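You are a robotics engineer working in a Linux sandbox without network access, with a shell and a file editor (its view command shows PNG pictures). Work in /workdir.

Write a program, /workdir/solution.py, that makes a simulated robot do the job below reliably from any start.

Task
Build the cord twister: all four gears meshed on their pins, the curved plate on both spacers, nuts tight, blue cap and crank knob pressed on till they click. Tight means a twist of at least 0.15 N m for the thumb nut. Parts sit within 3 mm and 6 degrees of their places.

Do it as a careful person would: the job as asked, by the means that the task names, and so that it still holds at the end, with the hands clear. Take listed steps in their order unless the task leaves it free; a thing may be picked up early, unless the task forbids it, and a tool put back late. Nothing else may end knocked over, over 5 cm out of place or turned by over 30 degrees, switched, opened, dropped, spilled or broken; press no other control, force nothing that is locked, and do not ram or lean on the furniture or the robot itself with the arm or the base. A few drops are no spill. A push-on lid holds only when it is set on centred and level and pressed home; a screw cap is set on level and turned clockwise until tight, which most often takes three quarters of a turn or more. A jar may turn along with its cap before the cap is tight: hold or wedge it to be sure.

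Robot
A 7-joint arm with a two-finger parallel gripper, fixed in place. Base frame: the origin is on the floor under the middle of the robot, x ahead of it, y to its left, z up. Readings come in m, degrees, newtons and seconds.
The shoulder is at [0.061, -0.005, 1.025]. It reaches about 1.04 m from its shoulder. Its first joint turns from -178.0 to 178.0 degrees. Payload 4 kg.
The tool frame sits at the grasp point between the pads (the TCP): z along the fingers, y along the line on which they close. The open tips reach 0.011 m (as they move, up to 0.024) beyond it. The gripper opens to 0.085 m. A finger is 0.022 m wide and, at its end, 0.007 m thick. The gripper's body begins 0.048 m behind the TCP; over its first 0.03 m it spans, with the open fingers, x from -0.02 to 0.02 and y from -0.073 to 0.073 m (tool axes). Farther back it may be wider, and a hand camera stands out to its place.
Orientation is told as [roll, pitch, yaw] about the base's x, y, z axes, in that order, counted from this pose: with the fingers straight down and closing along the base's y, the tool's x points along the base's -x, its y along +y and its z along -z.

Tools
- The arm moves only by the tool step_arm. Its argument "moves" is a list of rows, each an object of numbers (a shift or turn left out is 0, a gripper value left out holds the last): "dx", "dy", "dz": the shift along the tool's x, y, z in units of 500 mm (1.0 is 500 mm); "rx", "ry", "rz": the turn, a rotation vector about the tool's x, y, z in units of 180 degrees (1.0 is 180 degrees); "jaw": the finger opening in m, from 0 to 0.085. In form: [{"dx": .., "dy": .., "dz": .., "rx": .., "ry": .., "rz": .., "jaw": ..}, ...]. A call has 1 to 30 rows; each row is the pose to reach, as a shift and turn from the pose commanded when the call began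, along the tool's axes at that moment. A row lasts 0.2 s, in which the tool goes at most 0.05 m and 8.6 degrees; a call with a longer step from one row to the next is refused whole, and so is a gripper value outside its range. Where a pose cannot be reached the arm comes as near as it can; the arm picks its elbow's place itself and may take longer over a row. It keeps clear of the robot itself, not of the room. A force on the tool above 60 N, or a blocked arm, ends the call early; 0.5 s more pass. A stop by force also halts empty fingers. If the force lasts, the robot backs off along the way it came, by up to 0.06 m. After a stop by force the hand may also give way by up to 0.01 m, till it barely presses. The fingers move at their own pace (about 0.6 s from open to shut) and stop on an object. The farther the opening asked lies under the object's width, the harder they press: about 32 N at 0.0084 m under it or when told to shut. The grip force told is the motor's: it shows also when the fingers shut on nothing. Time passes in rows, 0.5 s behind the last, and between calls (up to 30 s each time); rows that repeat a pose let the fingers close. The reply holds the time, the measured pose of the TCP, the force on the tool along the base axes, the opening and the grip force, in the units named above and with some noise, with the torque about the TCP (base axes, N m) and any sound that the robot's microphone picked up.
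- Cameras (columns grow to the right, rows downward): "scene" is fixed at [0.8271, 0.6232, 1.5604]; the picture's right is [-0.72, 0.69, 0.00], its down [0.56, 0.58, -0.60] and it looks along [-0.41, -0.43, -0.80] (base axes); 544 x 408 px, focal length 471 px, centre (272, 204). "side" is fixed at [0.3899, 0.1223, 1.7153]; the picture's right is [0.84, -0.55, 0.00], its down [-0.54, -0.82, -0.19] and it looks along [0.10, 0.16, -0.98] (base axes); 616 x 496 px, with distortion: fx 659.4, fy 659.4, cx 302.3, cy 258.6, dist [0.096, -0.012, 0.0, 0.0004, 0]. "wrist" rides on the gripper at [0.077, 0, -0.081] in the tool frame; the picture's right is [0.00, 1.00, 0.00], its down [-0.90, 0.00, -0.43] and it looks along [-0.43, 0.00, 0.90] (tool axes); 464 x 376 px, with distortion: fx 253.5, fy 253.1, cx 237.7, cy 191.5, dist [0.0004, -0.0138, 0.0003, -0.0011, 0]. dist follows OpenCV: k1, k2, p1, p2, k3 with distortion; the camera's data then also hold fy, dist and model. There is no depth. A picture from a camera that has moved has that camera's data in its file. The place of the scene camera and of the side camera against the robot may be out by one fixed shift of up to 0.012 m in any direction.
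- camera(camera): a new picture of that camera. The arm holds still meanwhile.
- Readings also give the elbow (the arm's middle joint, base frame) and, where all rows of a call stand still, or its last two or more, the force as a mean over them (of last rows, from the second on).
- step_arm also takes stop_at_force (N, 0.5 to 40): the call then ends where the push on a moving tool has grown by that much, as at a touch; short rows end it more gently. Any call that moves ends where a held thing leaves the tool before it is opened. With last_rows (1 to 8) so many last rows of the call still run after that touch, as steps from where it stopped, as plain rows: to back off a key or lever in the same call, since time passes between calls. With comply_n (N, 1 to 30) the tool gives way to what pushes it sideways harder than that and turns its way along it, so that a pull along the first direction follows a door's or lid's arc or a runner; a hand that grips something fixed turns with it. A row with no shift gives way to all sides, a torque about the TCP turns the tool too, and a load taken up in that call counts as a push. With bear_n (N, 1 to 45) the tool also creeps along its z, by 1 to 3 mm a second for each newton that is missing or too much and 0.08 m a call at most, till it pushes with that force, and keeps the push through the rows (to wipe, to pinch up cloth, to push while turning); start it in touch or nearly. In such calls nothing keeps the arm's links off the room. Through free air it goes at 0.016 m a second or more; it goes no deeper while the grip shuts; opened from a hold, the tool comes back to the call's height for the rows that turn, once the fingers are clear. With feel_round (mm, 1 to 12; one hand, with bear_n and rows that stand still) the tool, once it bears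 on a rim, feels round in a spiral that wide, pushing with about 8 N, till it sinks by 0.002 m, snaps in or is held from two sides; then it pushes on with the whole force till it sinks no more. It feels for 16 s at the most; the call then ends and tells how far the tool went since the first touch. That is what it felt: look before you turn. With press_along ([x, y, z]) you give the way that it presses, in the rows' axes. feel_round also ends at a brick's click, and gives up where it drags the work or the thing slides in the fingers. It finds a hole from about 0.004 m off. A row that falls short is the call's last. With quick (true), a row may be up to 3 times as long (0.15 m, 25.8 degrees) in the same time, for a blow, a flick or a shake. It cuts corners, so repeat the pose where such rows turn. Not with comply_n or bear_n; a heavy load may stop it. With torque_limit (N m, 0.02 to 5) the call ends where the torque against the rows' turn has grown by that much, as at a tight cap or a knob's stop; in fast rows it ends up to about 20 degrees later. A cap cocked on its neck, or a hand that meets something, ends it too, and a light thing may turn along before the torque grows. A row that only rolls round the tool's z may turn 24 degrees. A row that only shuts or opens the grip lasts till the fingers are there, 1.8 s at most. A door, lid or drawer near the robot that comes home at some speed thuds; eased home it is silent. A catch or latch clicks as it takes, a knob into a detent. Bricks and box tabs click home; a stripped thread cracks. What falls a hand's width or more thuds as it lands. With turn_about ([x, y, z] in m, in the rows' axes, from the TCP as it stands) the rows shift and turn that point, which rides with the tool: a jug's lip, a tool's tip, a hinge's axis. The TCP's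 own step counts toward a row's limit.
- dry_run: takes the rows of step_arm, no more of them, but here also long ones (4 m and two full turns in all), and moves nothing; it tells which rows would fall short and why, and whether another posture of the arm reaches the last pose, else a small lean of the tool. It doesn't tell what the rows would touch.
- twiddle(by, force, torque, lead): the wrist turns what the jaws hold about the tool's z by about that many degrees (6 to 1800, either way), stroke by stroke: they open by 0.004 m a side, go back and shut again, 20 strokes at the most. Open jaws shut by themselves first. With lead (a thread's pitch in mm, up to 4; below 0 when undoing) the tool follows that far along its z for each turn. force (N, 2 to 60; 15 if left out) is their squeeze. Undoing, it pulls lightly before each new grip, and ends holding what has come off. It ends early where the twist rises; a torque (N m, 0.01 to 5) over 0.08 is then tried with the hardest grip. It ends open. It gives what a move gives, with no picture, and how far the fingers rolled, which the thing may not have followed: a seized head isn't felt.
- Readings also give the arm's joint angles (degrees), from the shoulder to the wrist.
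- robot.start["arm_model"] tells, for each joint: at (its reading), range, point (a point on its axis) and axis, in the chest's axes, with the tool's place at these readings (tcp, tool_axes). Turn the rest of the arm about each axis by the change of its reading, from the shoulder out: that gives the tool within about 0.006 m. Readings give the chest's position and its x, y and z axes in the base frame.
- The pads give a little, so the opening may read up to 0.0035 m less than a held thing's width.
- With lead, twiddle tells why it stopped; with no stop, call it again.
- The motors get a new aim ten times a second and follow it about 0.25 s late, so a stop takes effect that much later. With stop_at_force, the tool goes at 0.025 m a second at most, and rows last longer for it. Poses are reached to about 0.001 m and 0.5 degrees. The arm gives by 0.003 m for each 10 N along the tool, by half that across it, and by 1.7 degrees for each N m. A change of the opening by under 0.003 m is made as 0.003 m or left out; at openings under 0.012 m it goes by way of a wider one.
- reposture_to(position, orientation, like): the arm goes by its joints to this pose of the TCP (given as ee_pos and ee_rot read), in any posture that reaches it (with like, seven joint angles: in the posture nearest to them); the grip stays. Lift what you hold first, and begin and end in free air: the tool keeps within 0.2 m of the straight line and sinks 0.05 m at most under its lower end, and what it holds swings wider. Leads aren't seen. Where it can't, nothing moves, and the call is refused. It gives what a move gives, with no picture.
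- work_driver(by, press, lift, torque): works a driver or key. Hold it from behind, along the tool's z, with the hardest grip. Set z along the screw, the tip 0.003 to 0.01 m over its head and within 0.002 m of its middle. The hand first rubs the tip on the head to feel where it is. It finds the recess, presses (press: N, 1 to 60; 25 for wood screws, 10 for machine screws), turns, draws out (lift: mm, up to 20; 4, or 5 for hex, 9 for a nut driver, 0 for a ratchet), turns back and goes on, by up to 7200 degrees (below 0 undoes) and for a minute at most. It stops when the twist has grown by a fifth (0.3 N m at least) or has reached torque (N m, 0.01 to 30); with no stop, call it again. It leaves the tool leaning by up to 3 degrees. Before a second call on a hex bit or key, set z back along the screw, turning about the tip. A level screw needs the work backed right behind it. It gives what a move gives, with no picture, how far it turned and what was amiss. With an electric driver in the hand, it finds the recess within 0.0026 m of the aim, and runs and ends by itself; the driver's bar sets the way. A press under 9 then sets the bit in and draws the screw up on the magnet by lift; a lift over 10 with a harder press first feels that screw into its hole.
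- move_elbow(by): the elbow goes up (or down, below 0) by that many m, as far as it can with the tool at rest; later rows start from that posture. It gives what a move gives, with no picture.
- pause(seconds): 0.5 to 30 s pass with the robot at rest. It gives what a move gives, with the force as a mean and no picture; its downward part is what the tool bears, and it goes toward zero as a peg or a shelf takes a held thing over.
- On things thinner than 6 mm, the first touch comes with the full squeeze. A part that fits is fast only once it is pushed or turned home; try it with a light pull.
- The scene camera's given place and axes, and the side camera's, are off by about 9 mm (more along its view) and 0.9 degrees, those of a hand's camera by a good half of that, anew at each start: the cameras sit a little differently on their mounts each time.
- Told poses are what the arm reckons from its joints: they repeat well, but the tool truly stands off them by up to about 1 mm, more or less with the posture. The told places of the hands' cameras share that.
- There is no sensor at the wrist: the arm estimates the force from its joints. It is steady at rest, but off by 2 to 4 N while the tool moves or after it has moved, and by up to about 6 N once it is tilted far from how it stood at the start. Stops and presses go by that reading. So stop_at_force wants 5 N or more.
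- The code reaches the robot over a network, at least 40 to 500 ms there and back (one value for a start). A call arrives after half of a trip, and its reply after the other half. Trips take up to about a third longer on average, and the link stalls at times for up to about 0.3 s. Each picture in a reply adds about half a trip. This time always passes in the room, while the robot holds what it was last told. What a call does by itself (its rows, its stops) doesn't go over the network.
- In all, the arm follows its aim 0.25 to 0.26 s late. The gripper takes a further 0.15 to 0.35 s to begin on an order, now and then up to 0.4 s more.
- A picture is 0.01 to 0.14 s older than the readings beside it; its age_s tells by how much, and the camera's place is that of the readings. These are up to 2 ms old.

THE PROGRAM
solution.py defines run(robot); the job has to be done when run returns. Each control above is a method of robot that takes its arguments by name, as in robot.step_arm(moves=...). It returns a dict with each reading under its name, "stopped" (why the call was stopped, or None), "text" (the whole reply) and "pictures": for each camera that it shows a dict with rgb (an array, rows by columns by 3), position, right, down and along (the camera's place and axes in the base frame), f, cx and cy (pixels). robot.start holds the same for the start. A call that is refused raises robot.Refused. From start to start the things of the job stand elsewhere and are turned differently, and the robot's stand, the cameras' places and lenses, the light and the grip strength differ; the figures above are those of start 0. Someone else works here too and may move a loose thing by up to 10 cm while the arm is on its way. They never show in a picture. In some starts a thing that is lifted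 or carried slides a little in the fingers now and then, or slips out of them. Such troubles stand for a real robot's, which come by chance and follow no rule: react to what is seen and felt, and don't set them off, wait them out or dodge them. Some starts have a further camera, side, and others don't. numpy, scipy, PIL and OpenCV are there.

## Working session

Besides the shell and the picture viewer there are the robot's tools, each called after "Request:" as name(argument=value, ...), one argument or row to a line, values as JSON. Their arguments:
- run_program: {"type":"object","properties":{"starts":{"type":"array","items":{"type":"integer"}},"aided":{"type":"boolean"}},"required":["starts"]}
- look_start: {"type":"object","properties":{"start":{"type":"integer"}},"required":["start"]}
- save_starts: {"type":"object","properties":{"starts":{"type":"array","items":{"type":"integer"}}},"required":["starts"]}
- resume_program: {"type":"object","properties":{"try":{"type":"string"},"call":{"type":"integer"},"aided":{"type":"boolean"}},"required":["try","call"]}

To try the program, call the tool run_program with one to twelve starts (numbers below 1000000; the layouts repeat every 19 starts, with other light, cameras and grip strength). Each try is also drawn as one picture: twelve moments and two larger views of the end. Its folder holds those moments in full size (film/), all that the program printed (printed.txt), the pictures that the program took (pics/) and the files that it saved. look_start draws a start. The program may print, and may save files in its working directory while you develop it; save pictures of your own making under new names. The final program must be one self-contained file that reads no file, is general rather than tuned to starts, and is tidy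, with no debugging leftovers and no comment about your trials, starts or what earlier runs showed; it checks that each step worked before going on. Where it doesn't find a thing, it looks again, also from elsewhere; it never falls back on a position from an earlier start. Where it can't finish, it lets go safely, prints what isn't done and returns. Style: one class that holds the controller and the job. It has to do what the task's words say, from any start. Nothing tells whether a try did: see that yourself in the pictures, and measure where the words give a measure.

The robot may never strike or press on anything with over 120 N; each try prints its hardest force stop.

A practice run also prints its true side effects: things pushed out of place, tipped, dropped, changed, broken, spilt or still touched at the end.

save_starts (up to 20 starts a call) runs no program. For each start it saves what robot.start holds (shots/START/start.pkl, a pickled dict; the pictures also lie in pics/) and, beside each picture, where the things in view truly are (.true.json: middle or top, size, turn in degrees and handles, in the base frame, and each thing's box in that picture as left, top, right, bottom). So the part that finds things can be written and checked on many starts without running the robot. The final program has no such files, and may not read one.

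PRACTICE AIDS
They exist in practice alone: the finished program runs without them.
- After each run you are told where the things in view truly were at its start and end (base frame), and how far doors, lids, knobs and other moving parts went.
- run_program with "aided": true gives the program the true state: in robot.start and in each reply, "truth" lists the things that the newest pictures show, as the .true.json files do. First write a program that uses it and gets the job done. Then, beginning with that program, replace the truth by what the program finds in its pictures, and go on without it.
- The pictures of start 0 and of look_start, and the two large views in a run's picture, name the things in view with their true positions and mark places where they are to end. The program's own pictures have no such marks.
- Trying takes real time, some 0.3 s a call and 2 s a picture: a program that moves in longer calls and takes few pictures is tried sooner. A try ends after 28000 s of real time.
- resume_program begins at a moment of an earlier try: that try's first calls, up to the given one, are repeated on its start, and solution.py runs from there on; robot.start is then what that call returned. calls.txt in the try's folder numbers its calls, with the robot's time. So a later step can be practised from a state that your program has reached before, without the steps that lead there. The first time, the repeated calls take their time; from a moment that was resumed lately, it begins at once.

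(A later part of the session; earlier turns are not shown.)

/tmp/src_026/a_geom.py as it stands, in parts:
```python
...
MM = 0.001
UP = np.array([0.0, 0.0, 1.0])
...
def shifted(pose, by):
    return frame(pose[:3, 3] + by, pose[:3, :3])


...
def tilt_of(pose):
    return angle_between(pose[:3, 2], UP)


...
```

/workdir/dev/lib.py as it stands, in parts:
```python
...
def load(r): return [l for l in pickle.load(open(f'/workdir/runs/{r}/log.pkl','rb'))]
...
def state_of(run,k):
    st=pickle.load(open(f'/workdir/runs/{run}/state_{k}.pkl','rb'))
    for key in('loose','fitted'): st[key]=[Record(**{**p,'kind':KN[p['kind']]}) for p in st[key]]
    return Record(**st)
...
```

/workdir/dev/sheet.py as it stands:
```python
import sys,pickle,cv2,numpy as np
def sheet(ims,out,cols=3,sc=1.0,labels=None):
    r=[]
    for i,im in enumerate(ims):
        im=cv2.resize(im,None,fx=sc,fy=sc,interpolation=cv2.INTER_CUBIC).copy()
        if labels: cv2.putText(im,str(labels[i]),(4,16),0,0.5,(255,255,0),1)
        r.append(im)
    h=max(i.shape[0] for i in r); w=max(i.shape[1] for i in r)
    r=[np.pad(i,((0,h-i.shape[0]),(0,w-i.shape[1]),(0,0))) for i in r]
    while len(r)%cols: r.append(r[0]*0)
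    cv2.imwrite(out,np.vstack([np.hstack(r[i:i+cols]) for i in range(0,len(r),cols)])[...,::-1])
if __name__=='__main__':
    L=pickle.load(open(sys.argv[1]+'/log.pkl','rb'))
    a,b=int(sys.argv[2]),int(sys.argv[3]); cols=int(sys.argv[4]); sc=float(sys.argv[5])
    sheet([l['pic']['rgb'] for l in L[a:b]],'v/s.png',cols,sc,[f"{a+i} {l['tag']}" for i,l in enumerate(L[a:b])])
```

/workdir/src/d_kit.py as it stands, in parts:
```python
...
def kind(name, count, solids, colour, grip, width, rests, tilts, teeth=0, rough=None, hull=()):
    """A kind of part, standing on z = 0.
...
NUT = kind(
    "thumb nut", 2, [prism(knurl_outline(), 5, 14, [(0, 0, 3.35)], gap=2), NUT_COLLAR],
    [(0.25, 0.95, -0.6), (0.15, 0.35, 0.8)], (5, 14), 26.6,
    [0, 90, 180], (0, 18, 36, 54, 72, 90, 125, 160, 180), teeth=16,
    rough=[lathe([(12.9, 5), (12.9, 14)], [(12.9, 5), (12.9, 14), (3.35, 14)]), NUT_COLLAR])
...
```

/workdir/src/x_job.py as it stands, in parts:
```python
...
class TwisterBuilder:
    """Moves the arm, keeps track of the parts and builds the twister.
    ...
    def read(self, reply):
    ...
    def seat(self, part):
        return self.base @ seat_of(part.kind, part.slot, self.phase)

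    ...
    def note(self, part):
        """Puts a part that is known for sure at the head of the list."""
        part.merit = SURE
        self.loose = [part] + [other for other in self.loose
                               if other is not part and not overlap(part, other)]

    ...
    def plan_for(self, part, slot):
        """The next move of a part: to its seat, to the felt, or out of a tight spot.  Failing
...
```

```bash
cd /workdir; ls runs | tail -15; ls -la runs/028_start330 | head -30; cat runs/028_start330/printed.txt | tail -20; tail -5 runs/028_start330/calls.txt; tail -30 runs/028_start330/log.txt | cut -c1-220; cat dev/lib.py; cat dev/g6.py; free -m
```

```text
026_start375
027_start318
028_start325
028_start326
028_start327
028_start328
028_start329
028_start330
028_start331
028_start332
028_start333
028_start334
028_start335
028_start336
doc_start209
total 7308
drwxr-xr-x   4 agent agent    4096 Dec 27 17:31 .
drwxr-xr-x 161 agent agent    4096 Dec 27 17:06 ..
-rw-r--r--   1 agent agent   11327 Jan  1  1970 calls.txt
drwxr-xr-x   2 agent agent    4096 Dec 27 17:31 film
-rw-r--r--   1 agent agent 1716253 Jan  1  1970 film.png
-rw-r--r--   1 agent agent   46783 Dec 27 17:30 log.txt
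drwxr-xr-x   2 agent agent   20480 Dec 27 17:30 pics
-rw-r--r--   1 agent agent     239 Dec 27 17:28 printed.txt
-rw-r--r--   1 agent agent  117924 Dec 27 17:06 solution.py
-rw-r--r--   1 agent agent  612403 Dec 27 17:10 state_0.pkl
-rw-r--r--   1 agent agent  612693 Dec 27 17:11 state_1.pkl
-rw-r--r--   1 agent agent  612968 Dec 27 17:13 state_2.pkl
-rw-r--r--   1 agent agent  613242 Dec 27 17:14 state_3.pkl
-rw-r--r--   1 agent agent  613516 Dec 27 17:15 state_4.pkl
-rw-r--r--   1 agent agent  613790 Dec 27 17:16 state_5.pkl
-rw-r--r--   1 agent agent  615611 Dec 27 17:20 state_6.pkl
-rw-r--r--   1 agent agent  616033 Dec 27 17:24 state_7.pkl
-rw-r--r--   1 agent agent  617620 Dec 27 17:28 state_8.pkl
looking for the base: it isn't to be seen here
black spacer: test drop of the black spacer
curved plate: the curved plate slipped out of the fingers
thumb nut: test drop of the thumb nut
thumb nut: no thumb nut was found that can be taken
561 761.6 s camera
562 762.6 s step_arm
563 762.6 s camera
564 763.5 s step_arm
565 763.5 s camera
c522 t714    . close_views<locate z53.4 F [-1.2, -0.5, 2.4] w85.3 q [19, 56, 7, 56, -8, 55, 4] 
c524 t716    . close_views<locate z54.1 F [-0.6, 0.4, 2.4] w85.3 q [14, 56, 6, 55, -8, 56, 8] 
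c525 t716 LOCATE p174 thumb nut 0.20 merit 0.57 err [110.2 126.6   4.9] tilt 90/0
c525 t716 #### RECOVER 1
c526 t719    . rise<recover<recover z80.7 F [-0.7, -1.5, 2.4] w85.3 q [14, 54, 7, 54, -7, 59, 8] 
c527 t721    . travel<sweep z150.6 F [-1.1, -2.7, 1.4] w85.3 q [32, 55, 26, 42, -10, 74, -61] 
c529 t722    . sweep<survey z154.0 F [0.6, -0.9, 1.4] w85.3 q [34, 58, 25, 34, -11, 85, -64] 
c531 t724    . sweep<survey z152.7 F [-1.3, -1.9, 1.6] w85.3 q [41, 55, 28, 41, -12, 82, -68] 
c533 t725    . sweep<survey z154.9 F [-0.3, -2.0, 2.2] w85.3 q [48, 53, 29, 47, -11, 79, -73] 
c535 t726    . sweep<survey z152.8 F [0.1, -4.2, 2.2] w85.3 q [53, 52, 28, 48, -11, 80, -77] 
c537 t728    . sweep<survey z153.5 F [0.2, -3.6, 1.2] w85.3 q [59, 52, 28, 48, -10, 81, -83] 
c539 t729    . sweep<survey z153.0 F [0.2, -1.1, 2.4] w85.3 q [64, 53, 28, 46, -10, 83, -88] 
c541 t730    . sweep<survey z154.2 F [-0.9, -1.2, 2.3] w85.3 q [68, 55, 28, 41, -11, 87, -94] 
c543 t731    . sweep<survey z153.7 F [-0.5, -2.1, 2.9] w85.3 q [71, 59, 27, 33, -11, 92, -100] 
c545 t732    . sweep<survey z154.0 F [0.3, -1.5, 1.7] w85.3 q [78, 56, 28, 40, -11, 86, -105] 
c547 t734    . sweep<survey z155.0 F [-0.1, -1.5, 2.0] w85.3 q [83, 54, 28, 43, -11, 81, -110] 
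c549 t735    . sweep<survey z154.4 F [-0.3, 0.2, 0.9] w85.3 q [84, 62, 27, 26, -12, 91, -116] 
c551 t736    . sweep<survey z155.5 F [-1.6, 0.8, 2.5] w85.3 q [88, 60, 27, 29, -13, 86, -120] 
c552 t736 REFIT True [63. 55. 65. 78. 76. 77.] [-0.5  0.1 -0.5] yaw -0.0 phase -0.3
c552 t736 STOCK  cap:80/98@407,606 knob:70/95@277,432  nut:40/74@456,291  nut:30/46@417,523 knob:29/27@701,626 knob:32/24@365,510
c553 t755    . travel<close_views z68.5 F [-1.0, -0.7, 2.7] w85.3 q [89, 47, 38, 97, 15, 29, -83] 
c555 t757    . close_views<seen_at z68.7 F [-2.0, -0.5, 4.4] w85.3 q [91, 45, 42, 106, 17, 22, -84] 
c557 t758    . close_views<seen_at z69.1 F [0.1, -0.8, 2.8] w85.3 q [92, 43, 46, 115, 18, 16, -84] 
c558 t758 REFIT True [48. 57. 61. 79. 73. 74.] [-0.1 -0.3  0.4] yaw 0.2 phase -0.0
c558 t758 SEEN p191 thumb nut 0.10 [-1.8 -0.1 -0.2] err [75.4 78.9 -3. ] tilt 8/1
c559 t760    . travel<close_views z72.7 F [0.0, -1.9, 4.8] w85.3 q [92, 42, 46, 114, 19, 16, -84] 
c560 t762    . travel<close_views z107.2 F [-0.1, -1.9, 0.4] w85.3 q [31, 22, -15, 114, 14, 32, -20] 
c562 t763    . close_views<locate z105.8 F [-2.5, 0.4, 1.5] w85.3 q [22, 22, -17, 114, 12, 32, -11] 
c564 t764    . close_views<locate z106.5 F [0.0, 0.3, -0.2] w85.3 q [15, 23, -18, 113, 10, 33, -3] 
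c565 t764 LOCATE p193 thumb nut 0.67 merit 1.14 err [ 0.9 -0.   0.3] tilt 0/1
import sys,glob,pickle,json,time
sys.path.insert(0,'/workdir/dev')
from sheet import sheet
for _f in sorted(glob.glob('/workdir/src/[a-w]_*.py')): exec(compile(open(_f).read(),_f,'exec'))
np.set_printoptions(precision=2,suppress=True,linewidth=170)
def overlay(view,items,sc=4,pad=12,box=None):
    P=[]
    for solids,local in items:
        e=visible_edges(solids,inverse(local)[:3,3]); uv,n=trace(view,local,e); P.append(uv[in_sight(view,uv,apply(local,e[:,:3])[:,2])])
    uv=np.vstack(P)
    if box is None:
        if not len(uv): return np.zeros((10,10,3),np.uint8)
        lo=np.maximum(uv.min(0)-pad,0).astype(int); hi=(uv.max(0)+pad).astype(int)
    else: lo,hi=np.array(box[:2]),np.array(box[2:])
    im=view.rgb[lo[1]:hi[1],lo[0]:hi[0]].clip(0,255).astype(np.uint8)
    if sc>20: sc=sc/max(im.shape[:2])
    im=cv2.resize(im,None,fx=sc,fy=sc,interpolation=cv2.INTER_CUBIC)
    for q in ((uv-lo+0.5)*sc-0.5): cv2.circle(im,tuple(np.round(q).astype(int).tolist()),1,(0,255,0),-1)
    return im
def shapefit(build,g0,gs,layout,v0,vs,reaches=(4,3,2,2,1.5,1.5,1.5,1.2,1.2,1.2)):
    """joint fit of shape numbers g (nearest-edge derivative) and layout values"""
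    from scipy.spatial import cKDTree
    g=np.array(g0,float); v=np.array(v0,float); x0=np.r_[g,v]; sig=np.r_[gs,vs]; n=len(g)
    for reach in reaches:
        S=build(g); SS=[build(g+0.05*r) for r in np.eye(n)]; E=layout(v); M=[layout(v+0.02*r) for r in np.eye(len(v))]
        H=np.diag(1/sig**2); b=(x0-np.r_[g,v])/sig**2; sh=[]
        for k,(view,_,local) in enumerate(E):
            eye=inverse(local)[:3,3]; e=visible_edges(S,eye); uv,nm=trace(view,local,e); ok=in_sight(view,uv); e,uv,nm=e[ok],uv[ok],nm[ok]
            if len(e)<5: continue
            off,con=seek_edges(view,uv,nm,reach); J=np.zeros((len(e),len(sig)))
            for j in range(n):
                e2=visible_edges(SS[j],eye); d,i=cKDTree(e2[:,:3]).query(e[:,:3]); dd=e2[i,:3]-e[:,:3]; tt=unit(e[:,3:]+e2[i,3:]); dd-=tt*(dd*tt).sum(1)[:,None]
                dd[np.linalg.norm(dd,axis=1)>0.12*MM]=0
                J[:,j]=((pixels(view,apply(local,e[:,:3]+dd))-uv)*nm).sum(1)/0.05
            for j,o in enumerate(M):
                if not np.array_equal(o[k][2],local): J[:,n+j]=((pixels(view,apply(o[k][2],e[:,:3]))-uv)*nm).sum(1)/0.02
            tr=con**2/(con**2+0.13**2); w=tr/(1+(off/(0.4*reach))**2)
            H+=J.T@(J*w[:,None]); b+=J.T@(w*off); sh.append(np.mean(tr*np.exp(-.5*(off/.7)**2)))
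        d=1.2*np.linalg.solve(H,b); g+=d[:n]; v+=d[n:]
    return g,v,np.array(sh)
def load(r): return [l for l in pickle.load(open(f'/workdir/runs/{r}/log.pkl','rb'))]
def rough_free():
    m=np.ones((376,464),np.uint8)
    cv2.fillPoly(m,[np.array([(0,376),(0,290),(40,285),(90,225),(150,225),(150,290),(105,376)]),np.array([(464,376),(464,290),(415,285),(360,225),(305,225),(305,290),(350,376)])],0)
    return m>0
def calibrated(r):
    L=load(r); x=np.load(f'/workdir/dev/x_{r}.npy'); V=[]
    for l in L[:-1]:
        v=make_view(l['pic']); v.cover=rough_free()*9.; v.told=shifted(v.told,-x[12:]); v.pose=nudged(v.told,x[:6]); v.tag=l['tag']; V.append(v)
    T=L[-1]['truth']; pl=[t for t in T if 'plate' in t['name']][0]; U=turn([0,0,pl['yaw']+90]); c=np.array(pl['centre'])-U@[0.2,0.03,0]; c[2]=0.75
    return V,T,frame(c,U)
RUNS=['005_start1','005_start5','005_start13','005_start15','005_start17','005_start18']
def kind_of(name):
    for k in KINDS:
        if k.name==name or (k is PLATE and 'plate' in name): return k
def felt_white(v,F):
    g=np.stack(np.meshgrid(np.arange(-.23,.23,.005),np.arange(-.09,.09,.005),[.009]),-1).reshape(-1,3)
    uv=project(v,apply(F,g)); uv=uv[in_sight(v,uv)]
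    if len(uv)<50: return None
    c=sample(v.rgb,uv[None])[0]; lg=np.log(c+8); k=np.abs(lg[:,0]-lg[:,2])<0.3
    return np.median(c[k],0) if k.sum()>30 else None
SURVEYS=sorted([p.split('/')[-1] for p in glob.glob('/workdir/runs/00[89]_start*')],key=lambda r:int(r.split('start')[1])%19)
def survey(n,mount=MOUNT):
    L=load(SURVEYS[n]); V=[make_view(l['pic']) for l in L[:-1]]
    off=np.median([(v.told@inverse(MOUNT))[:3,3]-l['tcp'][:3,3] for v,l in zip(V,L)],0)
    T={}
    for v,l in zip(V,L):
        v.hand=shifted(v.told@inverse(MOUNT),-off); v.pose=v.hand@mount; v.tag=l['tag']; v.opening=l['w']
        v.cover=np.where(finger_mask(v,mount,v.opening,3),0,9).astype(np.float32); v.white=np.float32([170,170,172])
        for t in l['truth']:
            if 'centre' in t and not any(k[0]==t['name'] and np.linalg.norm(np.array(k[1])-t['centre'])<.004 for k in T): T[(t['name'],tuple(t['centre']))]=t
    return V,list(T.values()),L[1]['board']
SH=np.array([.06,0,1.025])
def mapped(n):
    c=np.load(f'/workdir/dev/cal_{n}.npz'); V,T,B=survey(n,c['mount']); m=np.load(f'/workdir/dev/map_{n}.npz')
    return Record(V=V,S=[v for v in V if v.tag=='survey'],T=[t for t in T if kind_of(t['name'])],base=c['base'],mount=c['mount'],H=m['H'],cnt=m['cnt'],table=m['table'],board=m['board'],all=T)
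KN={k.name:k for k in KINDS}
def views_of(run):
    L=load(run); V=[]; f=sorted(glob.glob(f'/workdir/runs/{run}/state_*.pkl')); tab=pickle.load(open(f[0],'rb'))['table'] if f else np.eye(4)
    for l in L:
        v=make_view(l['pic']); v.hand=l['hand']; m=l['mount'] if l['mount'] is not MOUNT and not np.allclose(l['mount'],MOUNT) else L[-1]['mount']; v.pose=v.hand@m; v.white=L[-1]['white'] if l['step']=='survey' else l['white']; v.opening=l['w']; v.l=l
        if v.white.ndim==2: v.white=v.white[cells_of(apply(inverse(tab)@v.pose,.2*UP))[1]]
        v.cover=np.float32(np.where(finger_mask(v,m,v.opening,2),0,9)); V.append(v)
    return V
def state_of(run,k):
    st=pickle.load(open(f'/workdir/runs/{run}/state_{k}.pkl','rb'))
    for key in('loose','fitted'): st[key]=[Record(**{**p,'kind':KN[p['kind']]}) for p in st[key]]
    return Record(**st)
def crop(v,point,r=45,sc=4,items=()):
    c=project(v,np.array(point)); box=np.round([c[0]-r,c[1]-r,c[0]+r,c[1]+r]).astype(int); box[:2]=np.maximum(box[:2],0)
    if items: return overlay(v,[(S,inverse(v.pose)@P) for S,P in items],sc=sc,box=box)
    return cv2.resize(v.rgb[box[1]:box[3],box[0]:box[2]].clip(0,255).astype(np.uint8),None,fx=sc,fy=sc,interpolation=cv2.INTER_CUBIC)
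exec(open('/workdir/dev/lib.py').read())
st=state_of('027_start318',4); K=HOOK_GEAR; SHO=np.array([.06,0,1.025])
built=[Record(kind=PINS,pose=st.base)]+[Record(kind=p.kind,pose=st.base@seat_of(p.kind,p.slot,st.phase)) for p in st.fitted[:3]]
likely=sum([[p for p in st.loose if p.kind is Q][:Q.count] for Q in KINDS[2:]],[])
g=ground_of(st.table,st.board,st.base); known=relief_of(st.table,built+likely,g); cl=clutter_of(st.heights,relief_of(st.table,[Record(kind=K,pose=st.base@seat_of(K,2,st.phase))],known)); cl=cl*(cl>(g+12*MM)*(g>BASE_HEIGHT))
room=make_room(st.table,np.maximum(known,cl),SHO); spots=free_spots(st.table,st.board,room.bare,K); place=st.base@seat_of(K,2,st.phase)
rng=np.random.default_rng(0)
for n in range(24):
    while True:
        q=np.r_[rng.uniform(-.33,.33),rng.uniform(-.15,.13),0]; R=turn([0,0,rng.uniform(0,360)])@turn([rng.choice([92,112,112,112]),0,0])
        pose=resting(K,q+g[cells_of(q)]*UP,R); sk=apply(pose,K.skin)
        if (sk[:,2]-room.bare[cells_of(sk)]).min()>-1*MM: break
    part=Record(kind=K,pose=st.table@pose); out=[]; t0=time.time()
    for _ in range(5):
        m=plan_move(part,place,room,spots)
        if not m: out.append('NONE'); break
        out.append('%s t%d w%d c%.1f %d>%d'%(m.way,tilt_of(m.target)+.5,m.width*1e3,m.cost,lean_of(part.pose@m.grasp),lean_of(m.target@m.grasp)))
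        if m.way=='fit' or tilt_of(m.target)<50: break
        part=Record(kind=K,pose=m.target)
    print((q[:2]*1e3).round(),'t%d'%tilt_of(pose),' | '.join(out),'%.0fs'%(time.time()-t0),flush=True)
               total        used        free      shared  buff/cache   available
Mem:            3984         320        3716          13         144        3664
Swap:              0           0           0
```

```bash
cd /workdir; cat src/a_geom.py src/b_shape.py src/c_vision.py src/g_board.py | head -400
```

```text
"""Builds the cord twister from its loose parts.

The parts are found with the wrist camera by fitting their known shapes to the edges in its
pictures.  Each one is set upright if need be, taken from above, and put on its pin by feel.
Lengths are in metres and angles in degrees; shapes are written in millimetres.
"""
from itertools import product
from types import SimpleNamespace as Record

import cv2
import numpy as np
from scipy import ndimage
from scipy.spatial.transform import Rotation

MM = 0.001
UP = np.array([0.0, 0.0, 1.0])
TOOL_DOWN = np.diag([-1.0, 1.0, -1.0])


# ---------------------------------------------------------------- frames

def unit(v):
    v = np.asarray(v, float)
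    return v / np.maximum(np.linalg.norm(v, axis=-1, keepdims=True), 1e-12)


def wrap(angle, period=360.0):
    return (angle + period / 2) % period - period / 2


def turn(vector):
    """Rotation matrix of a rotation vector in degrees."""
    return cv2.Rodrigues(np.radians(np.asarray(vector, float)))[0]


def turn_vector(matrix):
    return Rotation.from_matrix(matrix[:3, :3]).as_rotvec(degrees=True)


def frame(position=(0, 0, 0), axes=None):
    pose = np.eye(4)
    pose[:3, 3] = position
    if axes is not None:
        pose[:3, :3] = axes
    return pose


def spin(angle):
    return frame(axes=turn([0, 0, angle]))


def inverse(pose):
    return frame(-pose[:3, :3].T @ pose[:3, 3], pose[:3, :3].T)


def apply(pose, points):
    return np.asarray(points, float) @ pose[:3, :3].T + pose[:3, 3]


def shifted(pose, by):
    return frame(pose[:3, 3] + by, pose[:3, :3])


def nudged(pose, step):
    """The pose moved in its own axes by six numbers: millimetres, then degrees."""
    return pose @ frame(np.asarray(step[:3]) * MM, turn(step[3:6]))


def heading(v):
    return np.degrees(np.arctan2(v[1], v[0]))


def direction(angle):
    return np.array([np.cos(np.radians(angle)), np.sin(np.radians(angle)), 0.0])


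def angle_between(a, b):
    return np.degrees(np.arccos(np.clip(unit(a) @ unit(b), -1, 1)))


def tilt_of(pose):
    return angle_between(pose[:3, 2], UP)


def swing(a, b):
    """The least rotation that takes direction a to direction b."""
    axis = np.cross(a, b)
    if np.linalg.norm(axis) < 1e-9:
        axis = np.cross(a, [1.0, 0.3, 0.1])
    return turn(unit(axis) * angle_between(a, b))


def tool_axes(yaw, lean=0.0):
    """Fingers down; a positive lean swings the fingertips toward the camera's side."""
    return turn([0, 0, yaw]) @ TOOL_DOWN @ turn([0, lean, 0])


# ---------------------------------------------------------------- shapes

def circle(radius, z, centre=(0.0, 0.0), gap=1.2 * MM):
    """Points on a level circle, with their tangents."""
    a = np.linspace(0, 2 * np.pi, max(10, int(2 * np.pi * radius / gap)), endpoint=False)
    c, s = np.cos(a), np.sin(a)
    return np.c_[centre[0] + radius * c, centre[1] + radius * s, z + 0 * a, -s, c, 0 * a]


def segment(a, b, gap=1.2 * MM):
    """Points on a straight line, with their tangents."""
    a, b = np.asarray(a, float), np.asarray(b, float)
    n = max(1, int(round(np.linalg.norm(b - a) / gap)))
    t = (np.arange(n)[:, None] + 0.5) / n
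    return np.c_[a + t * (b - a), np.tile(unit(b - a), (n, 1))]


def lathe(profile, rims=(), at=(0, 0)):
    """A turned solid from (radius, height) pairs, with the circles that show as edges."""
    at = np.array(at, float) * MM
    creases = {index: circle(r * MM, z * MM, at) for index, (r, z) in enumerate(profile[:-1])
               if index and (r, z) not in rims}
    profile = np.array(profile, float) * MM
    return Record(profile=profile, at=at, outline=None, low=profile[0, 1], high=profile[-1, 1],
                  edges=[circle(r * MM, z * MM, at) for r, z in rims], creases=creases)


def prism(outline, low, high, holes=(), gap=1.2, ribbed=False):
    """An upright solid from its outline and its (x, y, radius) holes."""
    outline, low, high = np.array(outline, float) * MM, low * MM, high * MM
    edges = [circle(r * MM, high, (x * MM, y * MM)) for x, y, r in holes]
    for z in (high, low):
        edges += [segment([*a, z], [*b, z], gap * MM)
                  for a, b in zip(outline, np.roll(outline, -1, 0))]
    cell, corner = 0.2 * MM, outline.min(0) - MM
    size = np.ceil((outline.max(0) + MM - corner) / cell).astype(int)
    mask = np.zeros(size[::-1], np.uint8)
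    cv2.fillPoly(mask, [np.round((outline - corner) / cell).astype(np.int32)], 1)
    inward = cv2.distanceTransform(mask, cv2.DIST_L2, 3) * cell
    return Record(outline=outline, low=low, high=high, edges=edges, inward=inward,
                  corner=corner, cell=cell, bevel=0.0, ribbed=ribbed)


def slab(outline, low, high, bevel):
    """A prism with rounded top edges, which show clearly only where they are its horizon."""
    solid = prism(outline, low, high - bevel)
    solid.edges, solid.bevel = [], bevel * MM
    return solid


def toothed(count, flank):
    """Outline of a gear with a tooth along x, from (radius, half width) pairs up one flank."""
    flank = np.array(flank, float)
    half = np.arcsin(flank[:, 1] / flank[:, 0])
    angles = np.r_[-half, half[::-1]] + 2 * np.pi / count * np.arange(count)[:, None]
    radii = np.r_[flank[:, 0], flank[::-1, 0]]
    return np.c_[(radii * np.cos(angles)).ravel(), (radii * np.sin(angles)).ravel()]


def box_outline(length, width, at=(0, 0)):
    return np.array([[-1, -1], [1, -1], [1, 1], [-1, 1]]) * [length / 2, width / 2] + at


def inside(solids, points, margin=0.0):
    """Which points lie in the solids, deeper than the margin."""
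    hit = np.zeros(points.shape[:-1], bool)
    z = points[..., 2]
    for solid in solids:
        near = (z > solid.low + margin) & (z < solid.high - margin)
        p = points[near]
        if solid.outline is None:
            radius = np.interp(p[:, 2], solid.profile[:, 1], solid.profile[:, 0])
            hit[near] |= np.hypot(*(p[:, :2] - solid.at).T) < radius - margin
        else:
            i = np.round((p[:, :2] - solid.corner) / solid.cell).astype(int)
            i = np.clip(i, 0, np.array(solid.inward.shape[::-1]) - 1)
            hit[near] |= solid.inward[i[:, 1], i[:, 0]] > max(margin, 0)
    return hit


def horizon(solid, eye):
    """The lines along which a turned solid's surface turns away from the eye."""
    away = eye[:2] - solid.at
    edges, limits = [], []
    for (r0, z0), (r1, z1) in zip(solid.profile, solid.profile[1:]):
        cosine = (r0 + (r1 - r0) / (z1 - z0) * (eye[2] - z0)) / (np.hypot(*away) + 1e-9)
        limits.append(cosine)
        for side in (-1, 1) if abs(cosine) < 1 and z1 - z0 > 0.5 * MM else ():
            e = direction(heading(away) + side * np.degrees(np.arccos(cosine)))[:2]
            edges.append(segment([*(solid.at + r0 * e), z0], [*(solid.at + r1 * e), z1]))
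    for index, ring in solid.creases.items():
        cosines = unit(ring[:, :2] - solid.at) @ unit(away)
        edges.append(ring[(cosines > limits[index - 1]) != (cosines > limits[index])])
    return edges


def upright_horizon(solid, eye):
    """The upright edges at which a prism's side turns away from an eye that is near its level."""
    sides = np.roll(solid.outline, -1, 0) - solid.outline
    facing = ((eye[:2] - solid.outline) * sides[:, ::-1]) @ (1, -1) > 0
    convex = (np.roll(sides, 1, 0) * sides[:, ::-1]) @ (1, -1) > 0
    level = abs(unit(eye)[2]) < 0.7
    return [segment([*corner, solid.low], [*corner, solid.high])
            for corner in solid.outline[(facing != np.roll(facing, 1)) & convex & level]]


RAY_STEPS = np.r_[0.8, 1.6, 2.6, np.arange(4, 50, 2.0)] * MM


def visible_edges(solids, eye):
    """Edge points and tangents (n x 6) that an eye sees, all in the shape's own frame."""
    edges = []
    for solid in solids:
        edges += solid.edges
        if solid.outline is None:
            edges += horizon(solid, eye)
        elif solid.bevel:
            for a, b in zip(solid.outline, np.roll(solid.outline, -1, 0)):
                a, b = np.r_[a, solid.high], np.r_[b, solid.high]
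                along = unit(b - a)
                out = np.cross(along, UP)
                if (eye - a) @ out < -5 * MM:
                    shift = solid.bevel * (unit(np.cross(along, eye - a)) - out)
                    edges.append(segment(a + shift + 3 * MM * along, b + shift - 3 * MM * along,
                                         2.5 * MM))
        elif solid.ribbed:
            edges += upright_horizon(solid, eye)
    edges = np.vstack(edges)
    return edges[~hidden(solids, edges[:, :3], eye)]


def hidden(solids, points, eye):
    rays = points[:, None] + RAY_STEPS[:, None] * unit(eye - points)[:, None]
    return inside(solids, rays, 0.3 * MM).any(1)


# ---------------------------------------------------------------- pictures

def make_view(picture):
    """A picture with its lens and its told place."""
    axes = np.c_[picture["right"], picture["down"], picture["along"]]
    told = frame(picture["position"], Rotation.from_matrix(axes).as_matrix())
    return Record(rgb=np.asarray(picture["rgb"], np.float32), told=told, pose=told, cover=None,
                  focal=np.array([picture["f"], picture.get("fy", picture["f"])]),
                  centre=np.array([picture["cx"], picture["cy"]]) - 0.5,
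                  lens=np.array(picture.get("dist", np.zeros(5)), float))


def pixels(view, local):
    """Pixels of points that are given in the camera's frame."""
    depth = np.maximum(local[..., 2], 0.005)
    x, y = np.clip(local[..., 0] / depth, -1.6, 1.6), np.clip(local[..., 1] / depth, -1.6, 1.6)
    k1, k2, p1, p2, k3 = view.lens
    r2 = x * x + y * y
    gain = 1 + r2 * (k1 + r2 * (k2 + r2 * k3))
    u = x * gain + 2 * p1 * x * y + p2 * (r2 + 2 * x * x)
    v = y * gain + p1 * (r2 + 2 * y * y) + 2 * p2 * x * y
    return np.stack([u, v], -1) * view.focal + view.centre


def project(view, points):
    return pixels(view, apply(inverse(view.pose), points))


def sample(image, uv, border=cv2.BORDER_REPLICATE):
    """The image at the pixels uv (rows x columns x 2)."""
    return cv2.remap(image, uv.astype(np.float32), None, cv2.INTER_LINEAR, borderMode=border)


def in_sight(view, uv, depth=1.0):
    """Which pixels lie in the picture with nothing known to be nearer than depth."""
    size = np.array(view.rgb.shape[1::-1])
    seen = ((uv > 2) & (uv < size - 3)).all(-1)
    if view.cover is not None:
        i = np.clip(np.round(uv).astype(int), 0, size - 1)
        seen &= view.cover[i[..., 1], i[..., 0]] > depth
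    return seen


def disc(radius):
    return cv2.getStructuringElement(cv2.MORPH_ELLIPSE, (2 * int(radius) + 1,) * 2)


def covered(view, parts):
    """A copy of the view in which these parts hide what lies behind them."""
    depth = np.full(view.cover.shape, 9, np.float32)
    for part in parts:
        local = apply(inverse(view.pose) @ part.pose, part.kind.skin)
        uv = np.round(pixels(view, local)).astype(int)
        inner = ((uv >= 0) & (uv < depth.shape[::-1])).all(1)
        np.minimum.at(depth, (uv[inner, 1], uv[inner, 0]), local[inner, 2] + 3 * MM)
    return Record(**{**vars(view), "cover": np.minimum(view.cover, cv2.erode(depth, disc(3)))})


def trace(view, local, edges):
    """Pixels and unit normals of edge points; local is the shape's pose seen from the camera."""
    points = apply(local, edges[:, :3])
    uv = pixels(view, points)
    along = pixels(view, points + 0.1 * MM * edges[:, 3:] @ local[:3, :3].T) - uv
    return uv, unit(along) @ [[0, 1], [-1, 0]]


def seek_edges(view, uv, normal, reach):
    """Offset along each normal of the best edge within reach, and that edge's contrast."""
    offsets = np.arange(-np.ceil(reach) - 1.5, np.ceil(reach) + 1.6, 0.5)
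    spots = uv[:, None] + offsets[:, None] * normal[:, None]
    side = (normal @ [[0, 0.7], [-0.7, 0]])[:, None]
    colour = (sample(view.rgb, spots + side) + sample(view.rgb, spots - side)) / 2
    change = np.linalg.norm(colour[:, 4:] - colour[:, :-4], axis=2)
    offsets, mid = offsets[3:-3], change[:, 1:-1]
    contrast = mid / (colour.mean((1, 2))[:, None] + 40)
    peak = (mid >= change[:, :-2]) & (mid >= change[:, 2:])
    merit = peak * np.sqrt(contrast) * np.exp(-0.5 * (offsets / (0.7 * reach)) ** 2)
    rows, best = np.arange(len(uv)), merit.argmax(1)
    left, top, right = (change[rows, best + k] for k in range(3))
    fine = np.clip(0.25 * (right - left) / np.maximum(2 * top - left - right, 1e-6), -0.25, 0.25)
    return offsets[best] + fine, contrast[rows, best] * peak[rows, best]


def fit_edges(layout, values, sigma, reaches=(5, 3.5, 2.5, 2, 1.5, 1.5), prior=None):
    """Adjusts the values until the shapes' edges lie on the pictures' edges.

    layout(values) lists (view, solids, pose of the solids seen from the camera).  sigma holds
    the values near the prior.  Returns the values and, for each entry, the share of edge
    points that found an edge.
    """
    values, sigma = np.array(values, float), np.asarray(sigma, float)
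    prior = values.copy() if prior is None else np.asarray(prior, float)
    for reach in reaches:
        entries = layout(values)
        moved = [layout(values + 0.02 * row) for row in np.eye(len(values))]
        normal_matrix, gradient = np.diag(1 / sigma ** 2), (prior - values) / sigma ** 2
        shares = []
        for k, (view, solids, local) in enumerate(entries):
            edges = visible_edges(solids, inverse(local)[:3, 3])
            uv, normal = trace(view, local, edges)
            seen = in_sight(view, uv, apply(local, edges[:, :3])[:, 2])
            if seen.sum() < 8:
                shares.append(np.nan)
                continue
            edges, uv, normal = edges[seen], uv[seen], normal[seen]
            offset, contrast = seek_edges(view, uv, normal, reach)
            slope = np.zeros((len(uv), len(values)))
            for j, other in enumerate(moved):
                if not np.array_equal(other[k][2], local):
                    step = pixels(view, apply(other[k][2], edges[:, :3])) - uv
                    slope[:, j] = (step * normal).sum(1) / 0.02
            trust = contrast ** 2 / (contrast ** 2 + 0.13 ** 2)
            weight = trust / (1 + (offset / (0.4 * reach)) ** 2)
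            normal_matrix += slope.T @ (slope * weight[:, None])
            gradient += slope.T @ (weight * offset)
            shares.append(np.mean(trust * np.exp(-0.5 * (offset / 0.7) ** 2)))
        values += 1.3 * np.linalg.solve(normal_matrix, gradient)
    return values, np.array(shares)



# ---------------------------------------------------------------- finding the board

def box_mean(image, size, cell):
    return cv2.blur(image, tuple(2 * int(round(s / cell / 2)) + 1 for s in size))


def spot_board(view, shoulder):
    """Where a picture shows a grey board with a brown base on it: its pose and a score."""
    cell = 8 * MM
    span = np.arange(-1.15, 1.15, cell)
    grid = np.stack(np.meshgrid(span, span, [0.0]), -1)[:, :, 0]
    within_reach = np.abs(np.linalg.norm(grid, axis=2) - 0.6) < 0.3
    ring = BOARD_SIZE + 50 * MM
    share = BOARD_SIZE.prod() / ring.prod()
    soft = cv2.GaussianBlur(view.rgb, (0, 0), 1.0)
    redness, yellowness, lightness = np.moveaxis(tints(soft, 140.0), -1, 0)
    grey = (np.abs(redness + 0.02) < 0.13) & (np.abs(yellowness + 0.03) < 0.16) & (lightness > -0.8)
    brown = (redness > 0.08) & (yellowness > -0.03) & (yellowness < redness + 0.1)
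    clues = np.dstack([grey, brown]).astype(np.float32)
    best = (None, 0.0)
    for drop in np.arange(0.12, 0.43, 0.05):
        middle = shoulder - drop * UP
        plan = sample(clues, project(view, middle + grid), cv2.BORDER_CONSTANT)
        for yaw in range(0, 180, 4):
            spots = grid @ turn([0, 0, yaw]).T
            grey, brown = np.moveaxis(sample(plan, (spots[..., :2] - span[0]) / cell), -1, 0)
            on = box_mean(grey, BOARD_SIZE, cell)
            round_it = (box_mean(grey, ring, cell) - share * on) / (1 - share)
            score = (on - round_it + 0.3 * box_mean(brown - grey, (0.1, 0.1), cell)) * within_reach
            at = np.unravel_index(score.argmax(), score.shape)
            if score[at] > best[1]:
                outward = yaw + 180 * (spots[at] @ direction(yaw + 90) < 0)
                best = frame(middle + spots[at] - BOARD_HEIGHT * UP) @ spin(outward), score[at]
    return best
```

```bash
cd /workdir; export OMP_NUM_THREADS=1; cat > dev/p1.py <<'E'
exec(open('/workdir/dev/lib.py').read()); exec(open('/workdir/src/x_job.py').read())
import resource
def builder(run,k):
    st=state_of(run,k); b=TwisterBuilder.__new__(TwisterBuilder); b.__dict__.update(vars(st)); b.shoulder=np.array([.06,0,1.025]); b.attempt=1; b.held=None; return b
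def rss(): return resource.getrusage(0).ru_maxrss//1024
if __name__=='__main__':
    b=builder('028_start330',8); print([(p.kind.name,p.pose[:3,3]) for p in b.loose],[(p.kind.name,p.slot) for p in b.fitted],rss())
    part=Record(kind=NUT,pose=shifted(b.seat(b.fitted[-1]),6*MM*UP),merit=2); b.note(part)
    t=time.time(); m=b.plan_for(part,1); print(m and m.way,time.time()-t,rss())
    b=builder('028_start336',8); print([(p.kind.name,p.pose[:3,3],tilt_of(p.pose)) for p in b.loose])
E
python3 dev/p1.py; grep -n "LOCATE\|STOCK\|PLAN\|RECOVER\|STEP" runs/028_start336/log.txt | tail -50 | cut -c1-200; cat runs/028_start336/printed.txt; python3 -c "
import pickle;L=pickle.load(open('/workdir/runs/028_start336/log.pkl','rb'));print(len(L),L[0]['pic']['rgb'].dtype,L[0]['pic']['rgb'].shape)"; ls -la runs/028_*/log.pkl
```

```text
[('blue hub cap', array([0.41, 0.61, 0.75])), ('crank knob', array([0.28, 0.43, 0.76])), ('thumb nut', array([0.42, 0.52, 0.76])), ('crank knob', array([0.93, 0.26, 0.75])), ('thumb nut', array([0.79, 0.2 , 0.76]))] [('big red gear', 0), ('white hook gear', 0), ('white hook gear', 1), ('white hook gear', 2), ('black spacer', 0), ('black spacer', 1), ('curved plate', 0), ('thumb nut', 0)] 212
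fit 0.9338150024414062 429
[('thumb nut', array([0.71, 0.23, 0.77]), np.float64(179.99981328495434)), ('blue hub cap', array([0.36, 0.4 , 0.76]), np.float64(0.0001115572154216257)), ('crank knob', array([0.34, 0.49, 0.76]), np.float64(90.00000273689041)), ('thumb nut', array([0.42, 0.52, 0.76]), np.float64(1.8191590511038928e-05)), ('thumb nut', array([0.36, 0.38, 0.76]), np.float64(57.03644945260807))]
259:c300 t622 PLAN 1.39 -21/-62 > 9/84 gap 11.00 fit t0 w14
290:c327 t673 ==== STEP black spacer 0 real 1352
294:c333 t681 LOCATE p113 black spacer 0.93 merit 1.28 err [ 0.7 -0.2  0.2] tilt 90/90
295:c333 t681 PLAN 3.59 -30/-174 > 59/98 gap 11.00 stage t0 w17
310:c345 t721 #### RECOVER 1
326:c372 t755 STOCK late:72/96@699,240  nut:75/91@782,133  cap:70/87@360,400 acer:66/79@691,107  nut:64/81@484,251 acer:45/89@598,289 knob:49/82@336,494 acer:31/55@331,792  nut:29/44@417,523 acer:28/3
340:c389 t813 LOCATE p133 black spacer 0.82 merit 1.46 err [ 0.4 -0.3 -0. ] tilt 90/90
341:c389 t813 PLAN 3.35 -29/-83 > 59/95 gap 11.00 stage t0 w17
363:c413 t858 LOCATE p138 black spacer 0.98 merit 2.00 err [ 0.4 -0.6 -0.1] tilt 0/180
364:c413 t858 PLAN 1.17 0/-25 > 0/-6 gap 11.00 fit t0 w17
398:c442 t918 ==== STEP black spacer 1 real 1702
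405:c451 t944 LOCATE p147 black spacer 0.91 merit 1.36 err [0.3 0.2 0.1] tilt 0/0
406:c451 t944 PLAN 1.19 0/-99 > 0/23 gap 11.00 fit t0 w17
436:c477 t996 ==== STEP curved plate 0 real 1769
443:c486 t1012 LOCATE p156 curved plate 0.89 merit 1.69 err [ 0.1 -0.2 -0.1] tilt 0/0 yaw -0.1
444:c486 t1012 PLAN 1.42 0/28 > 0/11 gap 11.00 fit t0 w30
473:c511 t1057 ==== STEP thumb nut 0 real 1828
480:c520 t1073 LOCATE p165 thumb nut 0.87 merit 1.67 err [-0.1 -0.2 -0. ] tilt 0/0
481:c520 t1073 PLAN 1.00 10/49 > 9/-67 gap 11.00 fit t0 w27
492:c530 t1094 #### RECOVER 1
508:c557 t1125 STOCK  nut:77/84@709,234  cap:66/87@360,401  nut:60/80@484,251 knob:48/83@336,494  nut:31/44@417,523  nut:24/35@359,377
519:c571 t1161 LOCATE p185 thumb nut 0.86 merit 1.62 err [-0.1 -0.7  0.1] tilt 180/180
523:c577 t1171 LOCATE p188 thumb nut 0.81 merit 1.41 err [0.4 0.5 0. ] tilt 14/13
524:c577 t1171 PLAN 1.11 3/15 > -9/107 gap 11.00 fit t0 w27
559:c603 t1216 ==== STEP thumb nut 1 real 2020
565:c611 t1228 LOCATE p197 thumb nut 0.86 merit 2.00 err [-0.1 -0.6  0.1] tilt 180/180
566:c611 t1228 #### RECOVER 1
582:c638 t1264 STOCK  nut:78/81@708,234  cap:66/86@360,400 knob:49/81@336,494  nut:46/75@495,333  nut:30/44@417,523 knob:27/27@688,643
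593:c652 t1298 LOCATE p216 thumb nut 0.85 merit 1.60 err [ 0.1 -0.6 -0.2] tilt 180/180
594:c652 t1298 #### RECOVER 2
610:c679 t1332 STOCK  nut:80/82@709,234  cap:64/87@360,401 knob:54/80@336,494  nut:56/73@494,333  nut:36/39@417,523  nut:29/28@782,374
621:c693 t1370 LOCATE p235 thumb nut 0.83 merit 1.62 err [ 0.  -0.7  0.2] tilt 180/180
622:c693 t1370 #### RECOVER 3
638:c720 t1405 STOCK  nut:78/82@709,234  cap:67/83@360,400 knob:52/82@336,494  nut:51/76@495,333  nut:40/46@417,523  nut:28/32@347,482
649:c734 t1443 LOCATE p254 thumb nut 0.86 merit 1.61 err [ 0.1 -0.6  0.4] tilt 180/180
650:c734 t1443 #### RECOVER 4
666:c761 t1479 STOCK  cap:68/93@359,400  nut:78/81@708,234 knob:53/83@336,494  nut:46/75@495,333  nut:43/45@417,523  nut:25/31@328,494
678:c776 t1522 LOCATE p273 thumb nut 0.86 merit 1.60 err [-0.  -0.6  0.1] tilt 180/180
679:c776 t1522 #### RECOVER 5
695:c803 t1556 STOCK  nut:77/82@708,234  cap:69/86@360,401 knob:61/82@337,494  nut:53/71@494,333  nut:48/40@417,523  nut:34/28@811,337 knob:45/15@837,335  nut:33/24@371,384  nut:29/26@327,490
706:c817 t1606 LOCATE p292 thumb nut 0.86 merit 1.60 err [-0.1 -0.7  0.1] tilt 180/180
707:c817 t1606 #### RECOVER 6
723:c844 t1640 STOCK  nut:70/83@708,234  cap:63/87@360,400 knob:55/84@336,494  nut:52/74@494,333  nut:46/47@417,523  nut:32/40@351,372  nut:26/37@573,150  nut:31/29@347,482  nut:27/31@771,354  nut:24/
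735:c859 t1693 LOCATE p311 thumb nut 0.85 merit 1.54 err [ 0.1 -0.7 -0.5] tilt 180/180
736:c859 t1693 #### RECOVER 7
752:c886 t1728 STOCK  nut:76/82@709,234  cap:66/88@360,400 knob:56/83@336,494  nut:43/74@495,333  nut:49/43@417,523  nut:32/31@327,493  cap:27/36@517,262  nut:36/20@371,388  cap:22/33@320,506  nut:28/
763:c900 t1778 LOCATE p330 thumb nut 0.86 merit 1.60 err [ 0.  -0.6 -0.1] tilt 180/180
764:c900 t1778 #### RECOVER 8
780:c927 t1811 STOCK  nut:77/85@709,234  cap:70/86@360,400 knob:63/82@336,494  nut:50/73@494,333  nut:56/40@417,523  nut:42/33@812,340  nut:37/28@370,387  nut:25/37@906,211  cap:27/29@935,205  nut:33/
791:c941 t1859 LOCATE p349 thumb nut 0.85 merit 1.63 err [ 0.1 -0.7  0.3] tilt 180/180
big red gear: the big red gear slipped out of the fingers
white hook gear: test drop of the white hook gear
white hook gear: test drop of the white hook gear
black spacer: test drop of the black spacer
thumb nut: the thumb nut slipped out of the fingers
thumb nut: no thumb nut was found that can be taken
thumb nut: no thumb nut was found that can be taken
thumb nut: no thumb nut was found that can be taken
thumb nut: no thumb nut was found that can be taken
thumb nut: no thumb nut was found that can be taken
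thumb nut: no thumb nut was found that can be taken
thumb nut: no thumb nut was found that can be taken
thumb nut: no thumb nut was found that can be taken
thumb nut: no thumb nut was found that can be taken
Not done, as the thumb nut couldn't be fitted. Still to be fitted: thumb nut, blue hub cap, crank knob.
351 uint8 (376, 464, 3)
-rw-r--r-- 1 agent agent 175527393 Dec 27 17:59 runs/028_start325/log.pkl
-rw-r--r-- 1 agent agent 141257463 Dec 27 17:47 runs/028_start326/log.pkl
-rw-r--r-- 1 agent agent 130719016 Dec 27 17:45 runs/028_start327/log.pkl
-rw-r--r-- 1 agent agent  66957207 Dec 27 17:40 runs/028_start328/log.pkl
-rw-r--r-- 1 agent agent  97508683 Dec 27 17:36 runs/028_start329/log.pkl
-rw-r--r-- 1 agent agent  73276152 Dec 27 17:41 runs/028_start331/log.pkl
-rw-r--r-- 1 agent agent 102782555 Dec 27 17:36 runs/028_start332/log.pkl
-rw-r--r-- 1 agent agent 144419418 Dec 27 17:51 runs/028_start333/log.pkl
-rw-r--r-- 1 agent agent 163411361 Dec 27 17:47 runs/028_start334/log.pkl
-rw-r--r-- 1 agent agent 153395367 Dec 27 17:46 runs/028_start335/log.pkl
-rw-r--r-- 1 agent agent 185024130 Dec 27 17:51 runs/028_start336/log.pkl
```

```bash
cd /workdir; for r in runs/0[12]*; do if grep -q "slipped" $r/printed.txt 2>/dev/null; then echo "$r: $(grep slipped $r/printed.txt | cut -d: -f1 | tr '\n' ',') => $(tail -1 $r/printed.txt | cut -c1-60)"; fi; done; for r in runs/02[5-8]*; do grep -H -B2 "left the tool" $r/log.txt | cut -c1-150; done | sed 's/runs.//;s/.log.txt//' | head -70
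```

```text
runs/011_start1: curved plate, => Not done, as the thumb nut couldn't be fitted. Still to be f
runs/012_start121: thumb nut, => The cord twister is built.
runs/012_start122: crank knob,crank knob, => Not done, as the crank knob couldn't be fitted. Still to be 
runs/016_start190: crank knob,crank knob, => The cord twister is built.
runs/016_start192: big red gear, => The cord twister is built.
runs/017_start222: thumb nut, => The cord twister is built.
runs/017_start226: black spacer, => The cord twister is built.
runs/023_start229: black spacer, => The cord twister is built.
runs/023_start230: thumb nut, => The cord twister is built.
runs/023_start232: big red gear,big red gear, => The cord twister is built.
runs/023_start234: thumb nut, => The cord twister is built.
runs/023_start235: crank knob, => The cord twister is built.
runs/024_start306: white hook gear, => The cord twister is built.
runs/025_start318: crank knob, => Not done, as the crank knob couldn't be fitted. Still to be 
runs/026_start318: white hook gear, => Not done, as the white hook gear couldn't be fitted. Still t
runs/026_start322: blue hub cap, => The cord twister is built.
runs/028_start326: white hook gear,crank knob, => The cord twister is built.
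runs/028_start327: white hook gear, => The cord twister is built.
runs/028_start330: curved plate, => thumb nut: no thumb nut was found that can be taken
runs/028_start332: thumb nut, => The cord twister is built.
runs/028_start336: big red gear,thumb nut, => Not done, as the thumb nut couldn't be fitted. Still to be f
025_start318-c879 t1805 #### RECOVER 6
025_start318-c880 t1806    . rise<set_aside<recover<recover z127.3 F [1.3, 1.4, -0.2] w16.7 q [-4, 38, -17, 107, -73, 35, -51] 
025_start318:c881 t1811    . travel<set_down<set_aside z86.7 F [1.9, 1.2, 0.1] w0.0 q [9, 46, -34, 97, -24, 32, 33] heard: thud, thud / s
026_start322-c502 t1074 PICK p141 0.91 moved [-0.4 -0.1  0. ] err [0.1 0.1 0.5] tilt 0/0 w 18.8 miss [-0.4  0.  -0.1] [-0.1 -0.   0.4]
026_start322-c503 t1075    . travel<start_on<fit z65.1 F [-0.3, 1.3, -0.8] w18.8 q [65, 49, -1, 68, 1, 62, -5] 
026_start322:c504 t1077    . travel<start_on<fit z100.2 F [-0.5, -0.7, -0.2] w0.0 q [31, 41, -9, 78, 6, 61, 42] stopped in row 8: the hel
028_start326-c297 t531    . reach_for<pick<pick z27.6 F [-0.1, 2.3, 4.1] w25.2 q [10, 60, 7, 58, -37, 69, -67] 
028_start326-c298 t533    . set_jaw<pick<pick<fit z28.1 F [0.1, 2.0, 4.3] w12.0 q [10, 60, 7, 58, -37, 69, -67] 
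028_start326:c299 t534    . pick<pick<fit z37.6 F [-1.3, 0.4, 1.6] w0.0 q [10, 59, 7, 58, -37, 70, -68] stopped in row 3: the held thing 
--
028_start326-c759 t1297 PICK p242 0.95 moved [-0.1 -0.1  0. ] err [0.2 0.3 1. ] tilt 90/90 w 16.8 miss [-0.5 -0.2 -0.2] [ 0.2 -0.2 -0.2]
028_start326-c760 t1299    . travel<start_on z165.2 F [-0.5, -0.3, 0.2] w16.8 q [95, 29, 37, 100, 3, 32, -45] 
028_start326:c761 t1300    . reposture<travel<start_on<fit<do_step z155.6 F [-1.1, -0.1, 0.7] w0.0 q [93, 31, 37, 98, 1, 36, -48] heard: 
028_start327-c199 t424 PICK p65 0.58 moved [ 0.7 -0.2 -0. ] err [ 0.7 -0.2 -0.4] tilt 112/114 yaw 15.1 w 13.3 miss [ 0.4 -0.3 -0.3] [ 0.1
028_start327-c200 t425    . travel<set_down z68.6 F [-0.4, 1.9, -0.4] w13.3 q [61, 60, -7, 47, 27, 79, 67] 
028_start327:c201 t428    . travel<set_down z71.0 F [0.0, 2.2, -0.4] w0.0 q [72, 64, 9, 44, 24, 83, 7] stopped in row 9: the held thing l
028_start330-c347 t479 PICK p115 0.92 moved [0.2 0.1 0. ] err [ 0.8 -0.2  0.8] tilt 0/0 yaw -0.0 w 32.0 miss [0.  0.3 0.3] [-0.1 -0.   0.
028_start330-c348 t480    . travel<start_on z61.2 F [-2.5, -1.8, -0.6] w32.4 q [14, 70, -12, 23, 12, 87, 25] 
028_start330:c349 t480    . travel<start_on z63.4 F [-0.3, -0.2, 0.2] w0.0 q [14, 68, -12, 26, 12, 85, 24] stopped in row 1: the held thi
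028_start332-c448 t744 PICK p142 0.72 moved [-0.  -0.1 -0. ] err [ 0.4  0.4 -0.1] tilt 0/0 w 26.8 miss [-0.4  0.1 -0.4] [ 0.2  0.3 -0. ]
028_start332-c449 t745    . travel<start_on z64.8 F [2.1, 0.8, 0.3] w26.8 q [25, 49, 37, 77, -30, 63, -78] 
028_start332:c450 t747    . travel<start_on z77.3 F [1.2, -0.6, 0.8] w0.0 q [29, 43, 25, 82, -20, 58, -39] stopped in row 8: the held thi
028_start336-c51 t116 PICK p22 0.79 moved [-0.1  0.1  0. ] err [ 0.8 -0.   0.1] tilt 10/10 yaw -0.5 w 20.5 miss [-0.2 -0.4 -0.1] [ 0.2 -0
028_start336-c52 t118    . travel<start_on z83.4 F [-0.7, -0.5, -1.3] w17.9 q [45, 61, -25, 44, 25, 68, -20] 
028_start336:c53 t119    . travel<start_on z85.2 F [0.5, -0.4, -0.6] w0.0 q [43, 59, -25, 47, 25, 66, -18] stopped in row 1: the held thi
--
028_start336-c528 t1090 PICK p167 0.79 moved [ 0.1  0.  -0. ] err [-0.  -0.1 -0. ] tilt 0/0 w 26.2 miss [0.  0.2 0.4] [ 0.1 -0.1  0. ]
028_start336-c529 t1092    . travel<start_on z64.1 F [-0.5, -0.6, 0.6] w26.2 q [3, 67, -15, 29, 6, 76, 50] 
028_start336:c530 t1094    . travel<start_on z83.3 F [0.2, -0.3, 0.3] w0.0 q [22, 46, -1, 71, 2, 55, -11] stopped in row 7: the held thin
```

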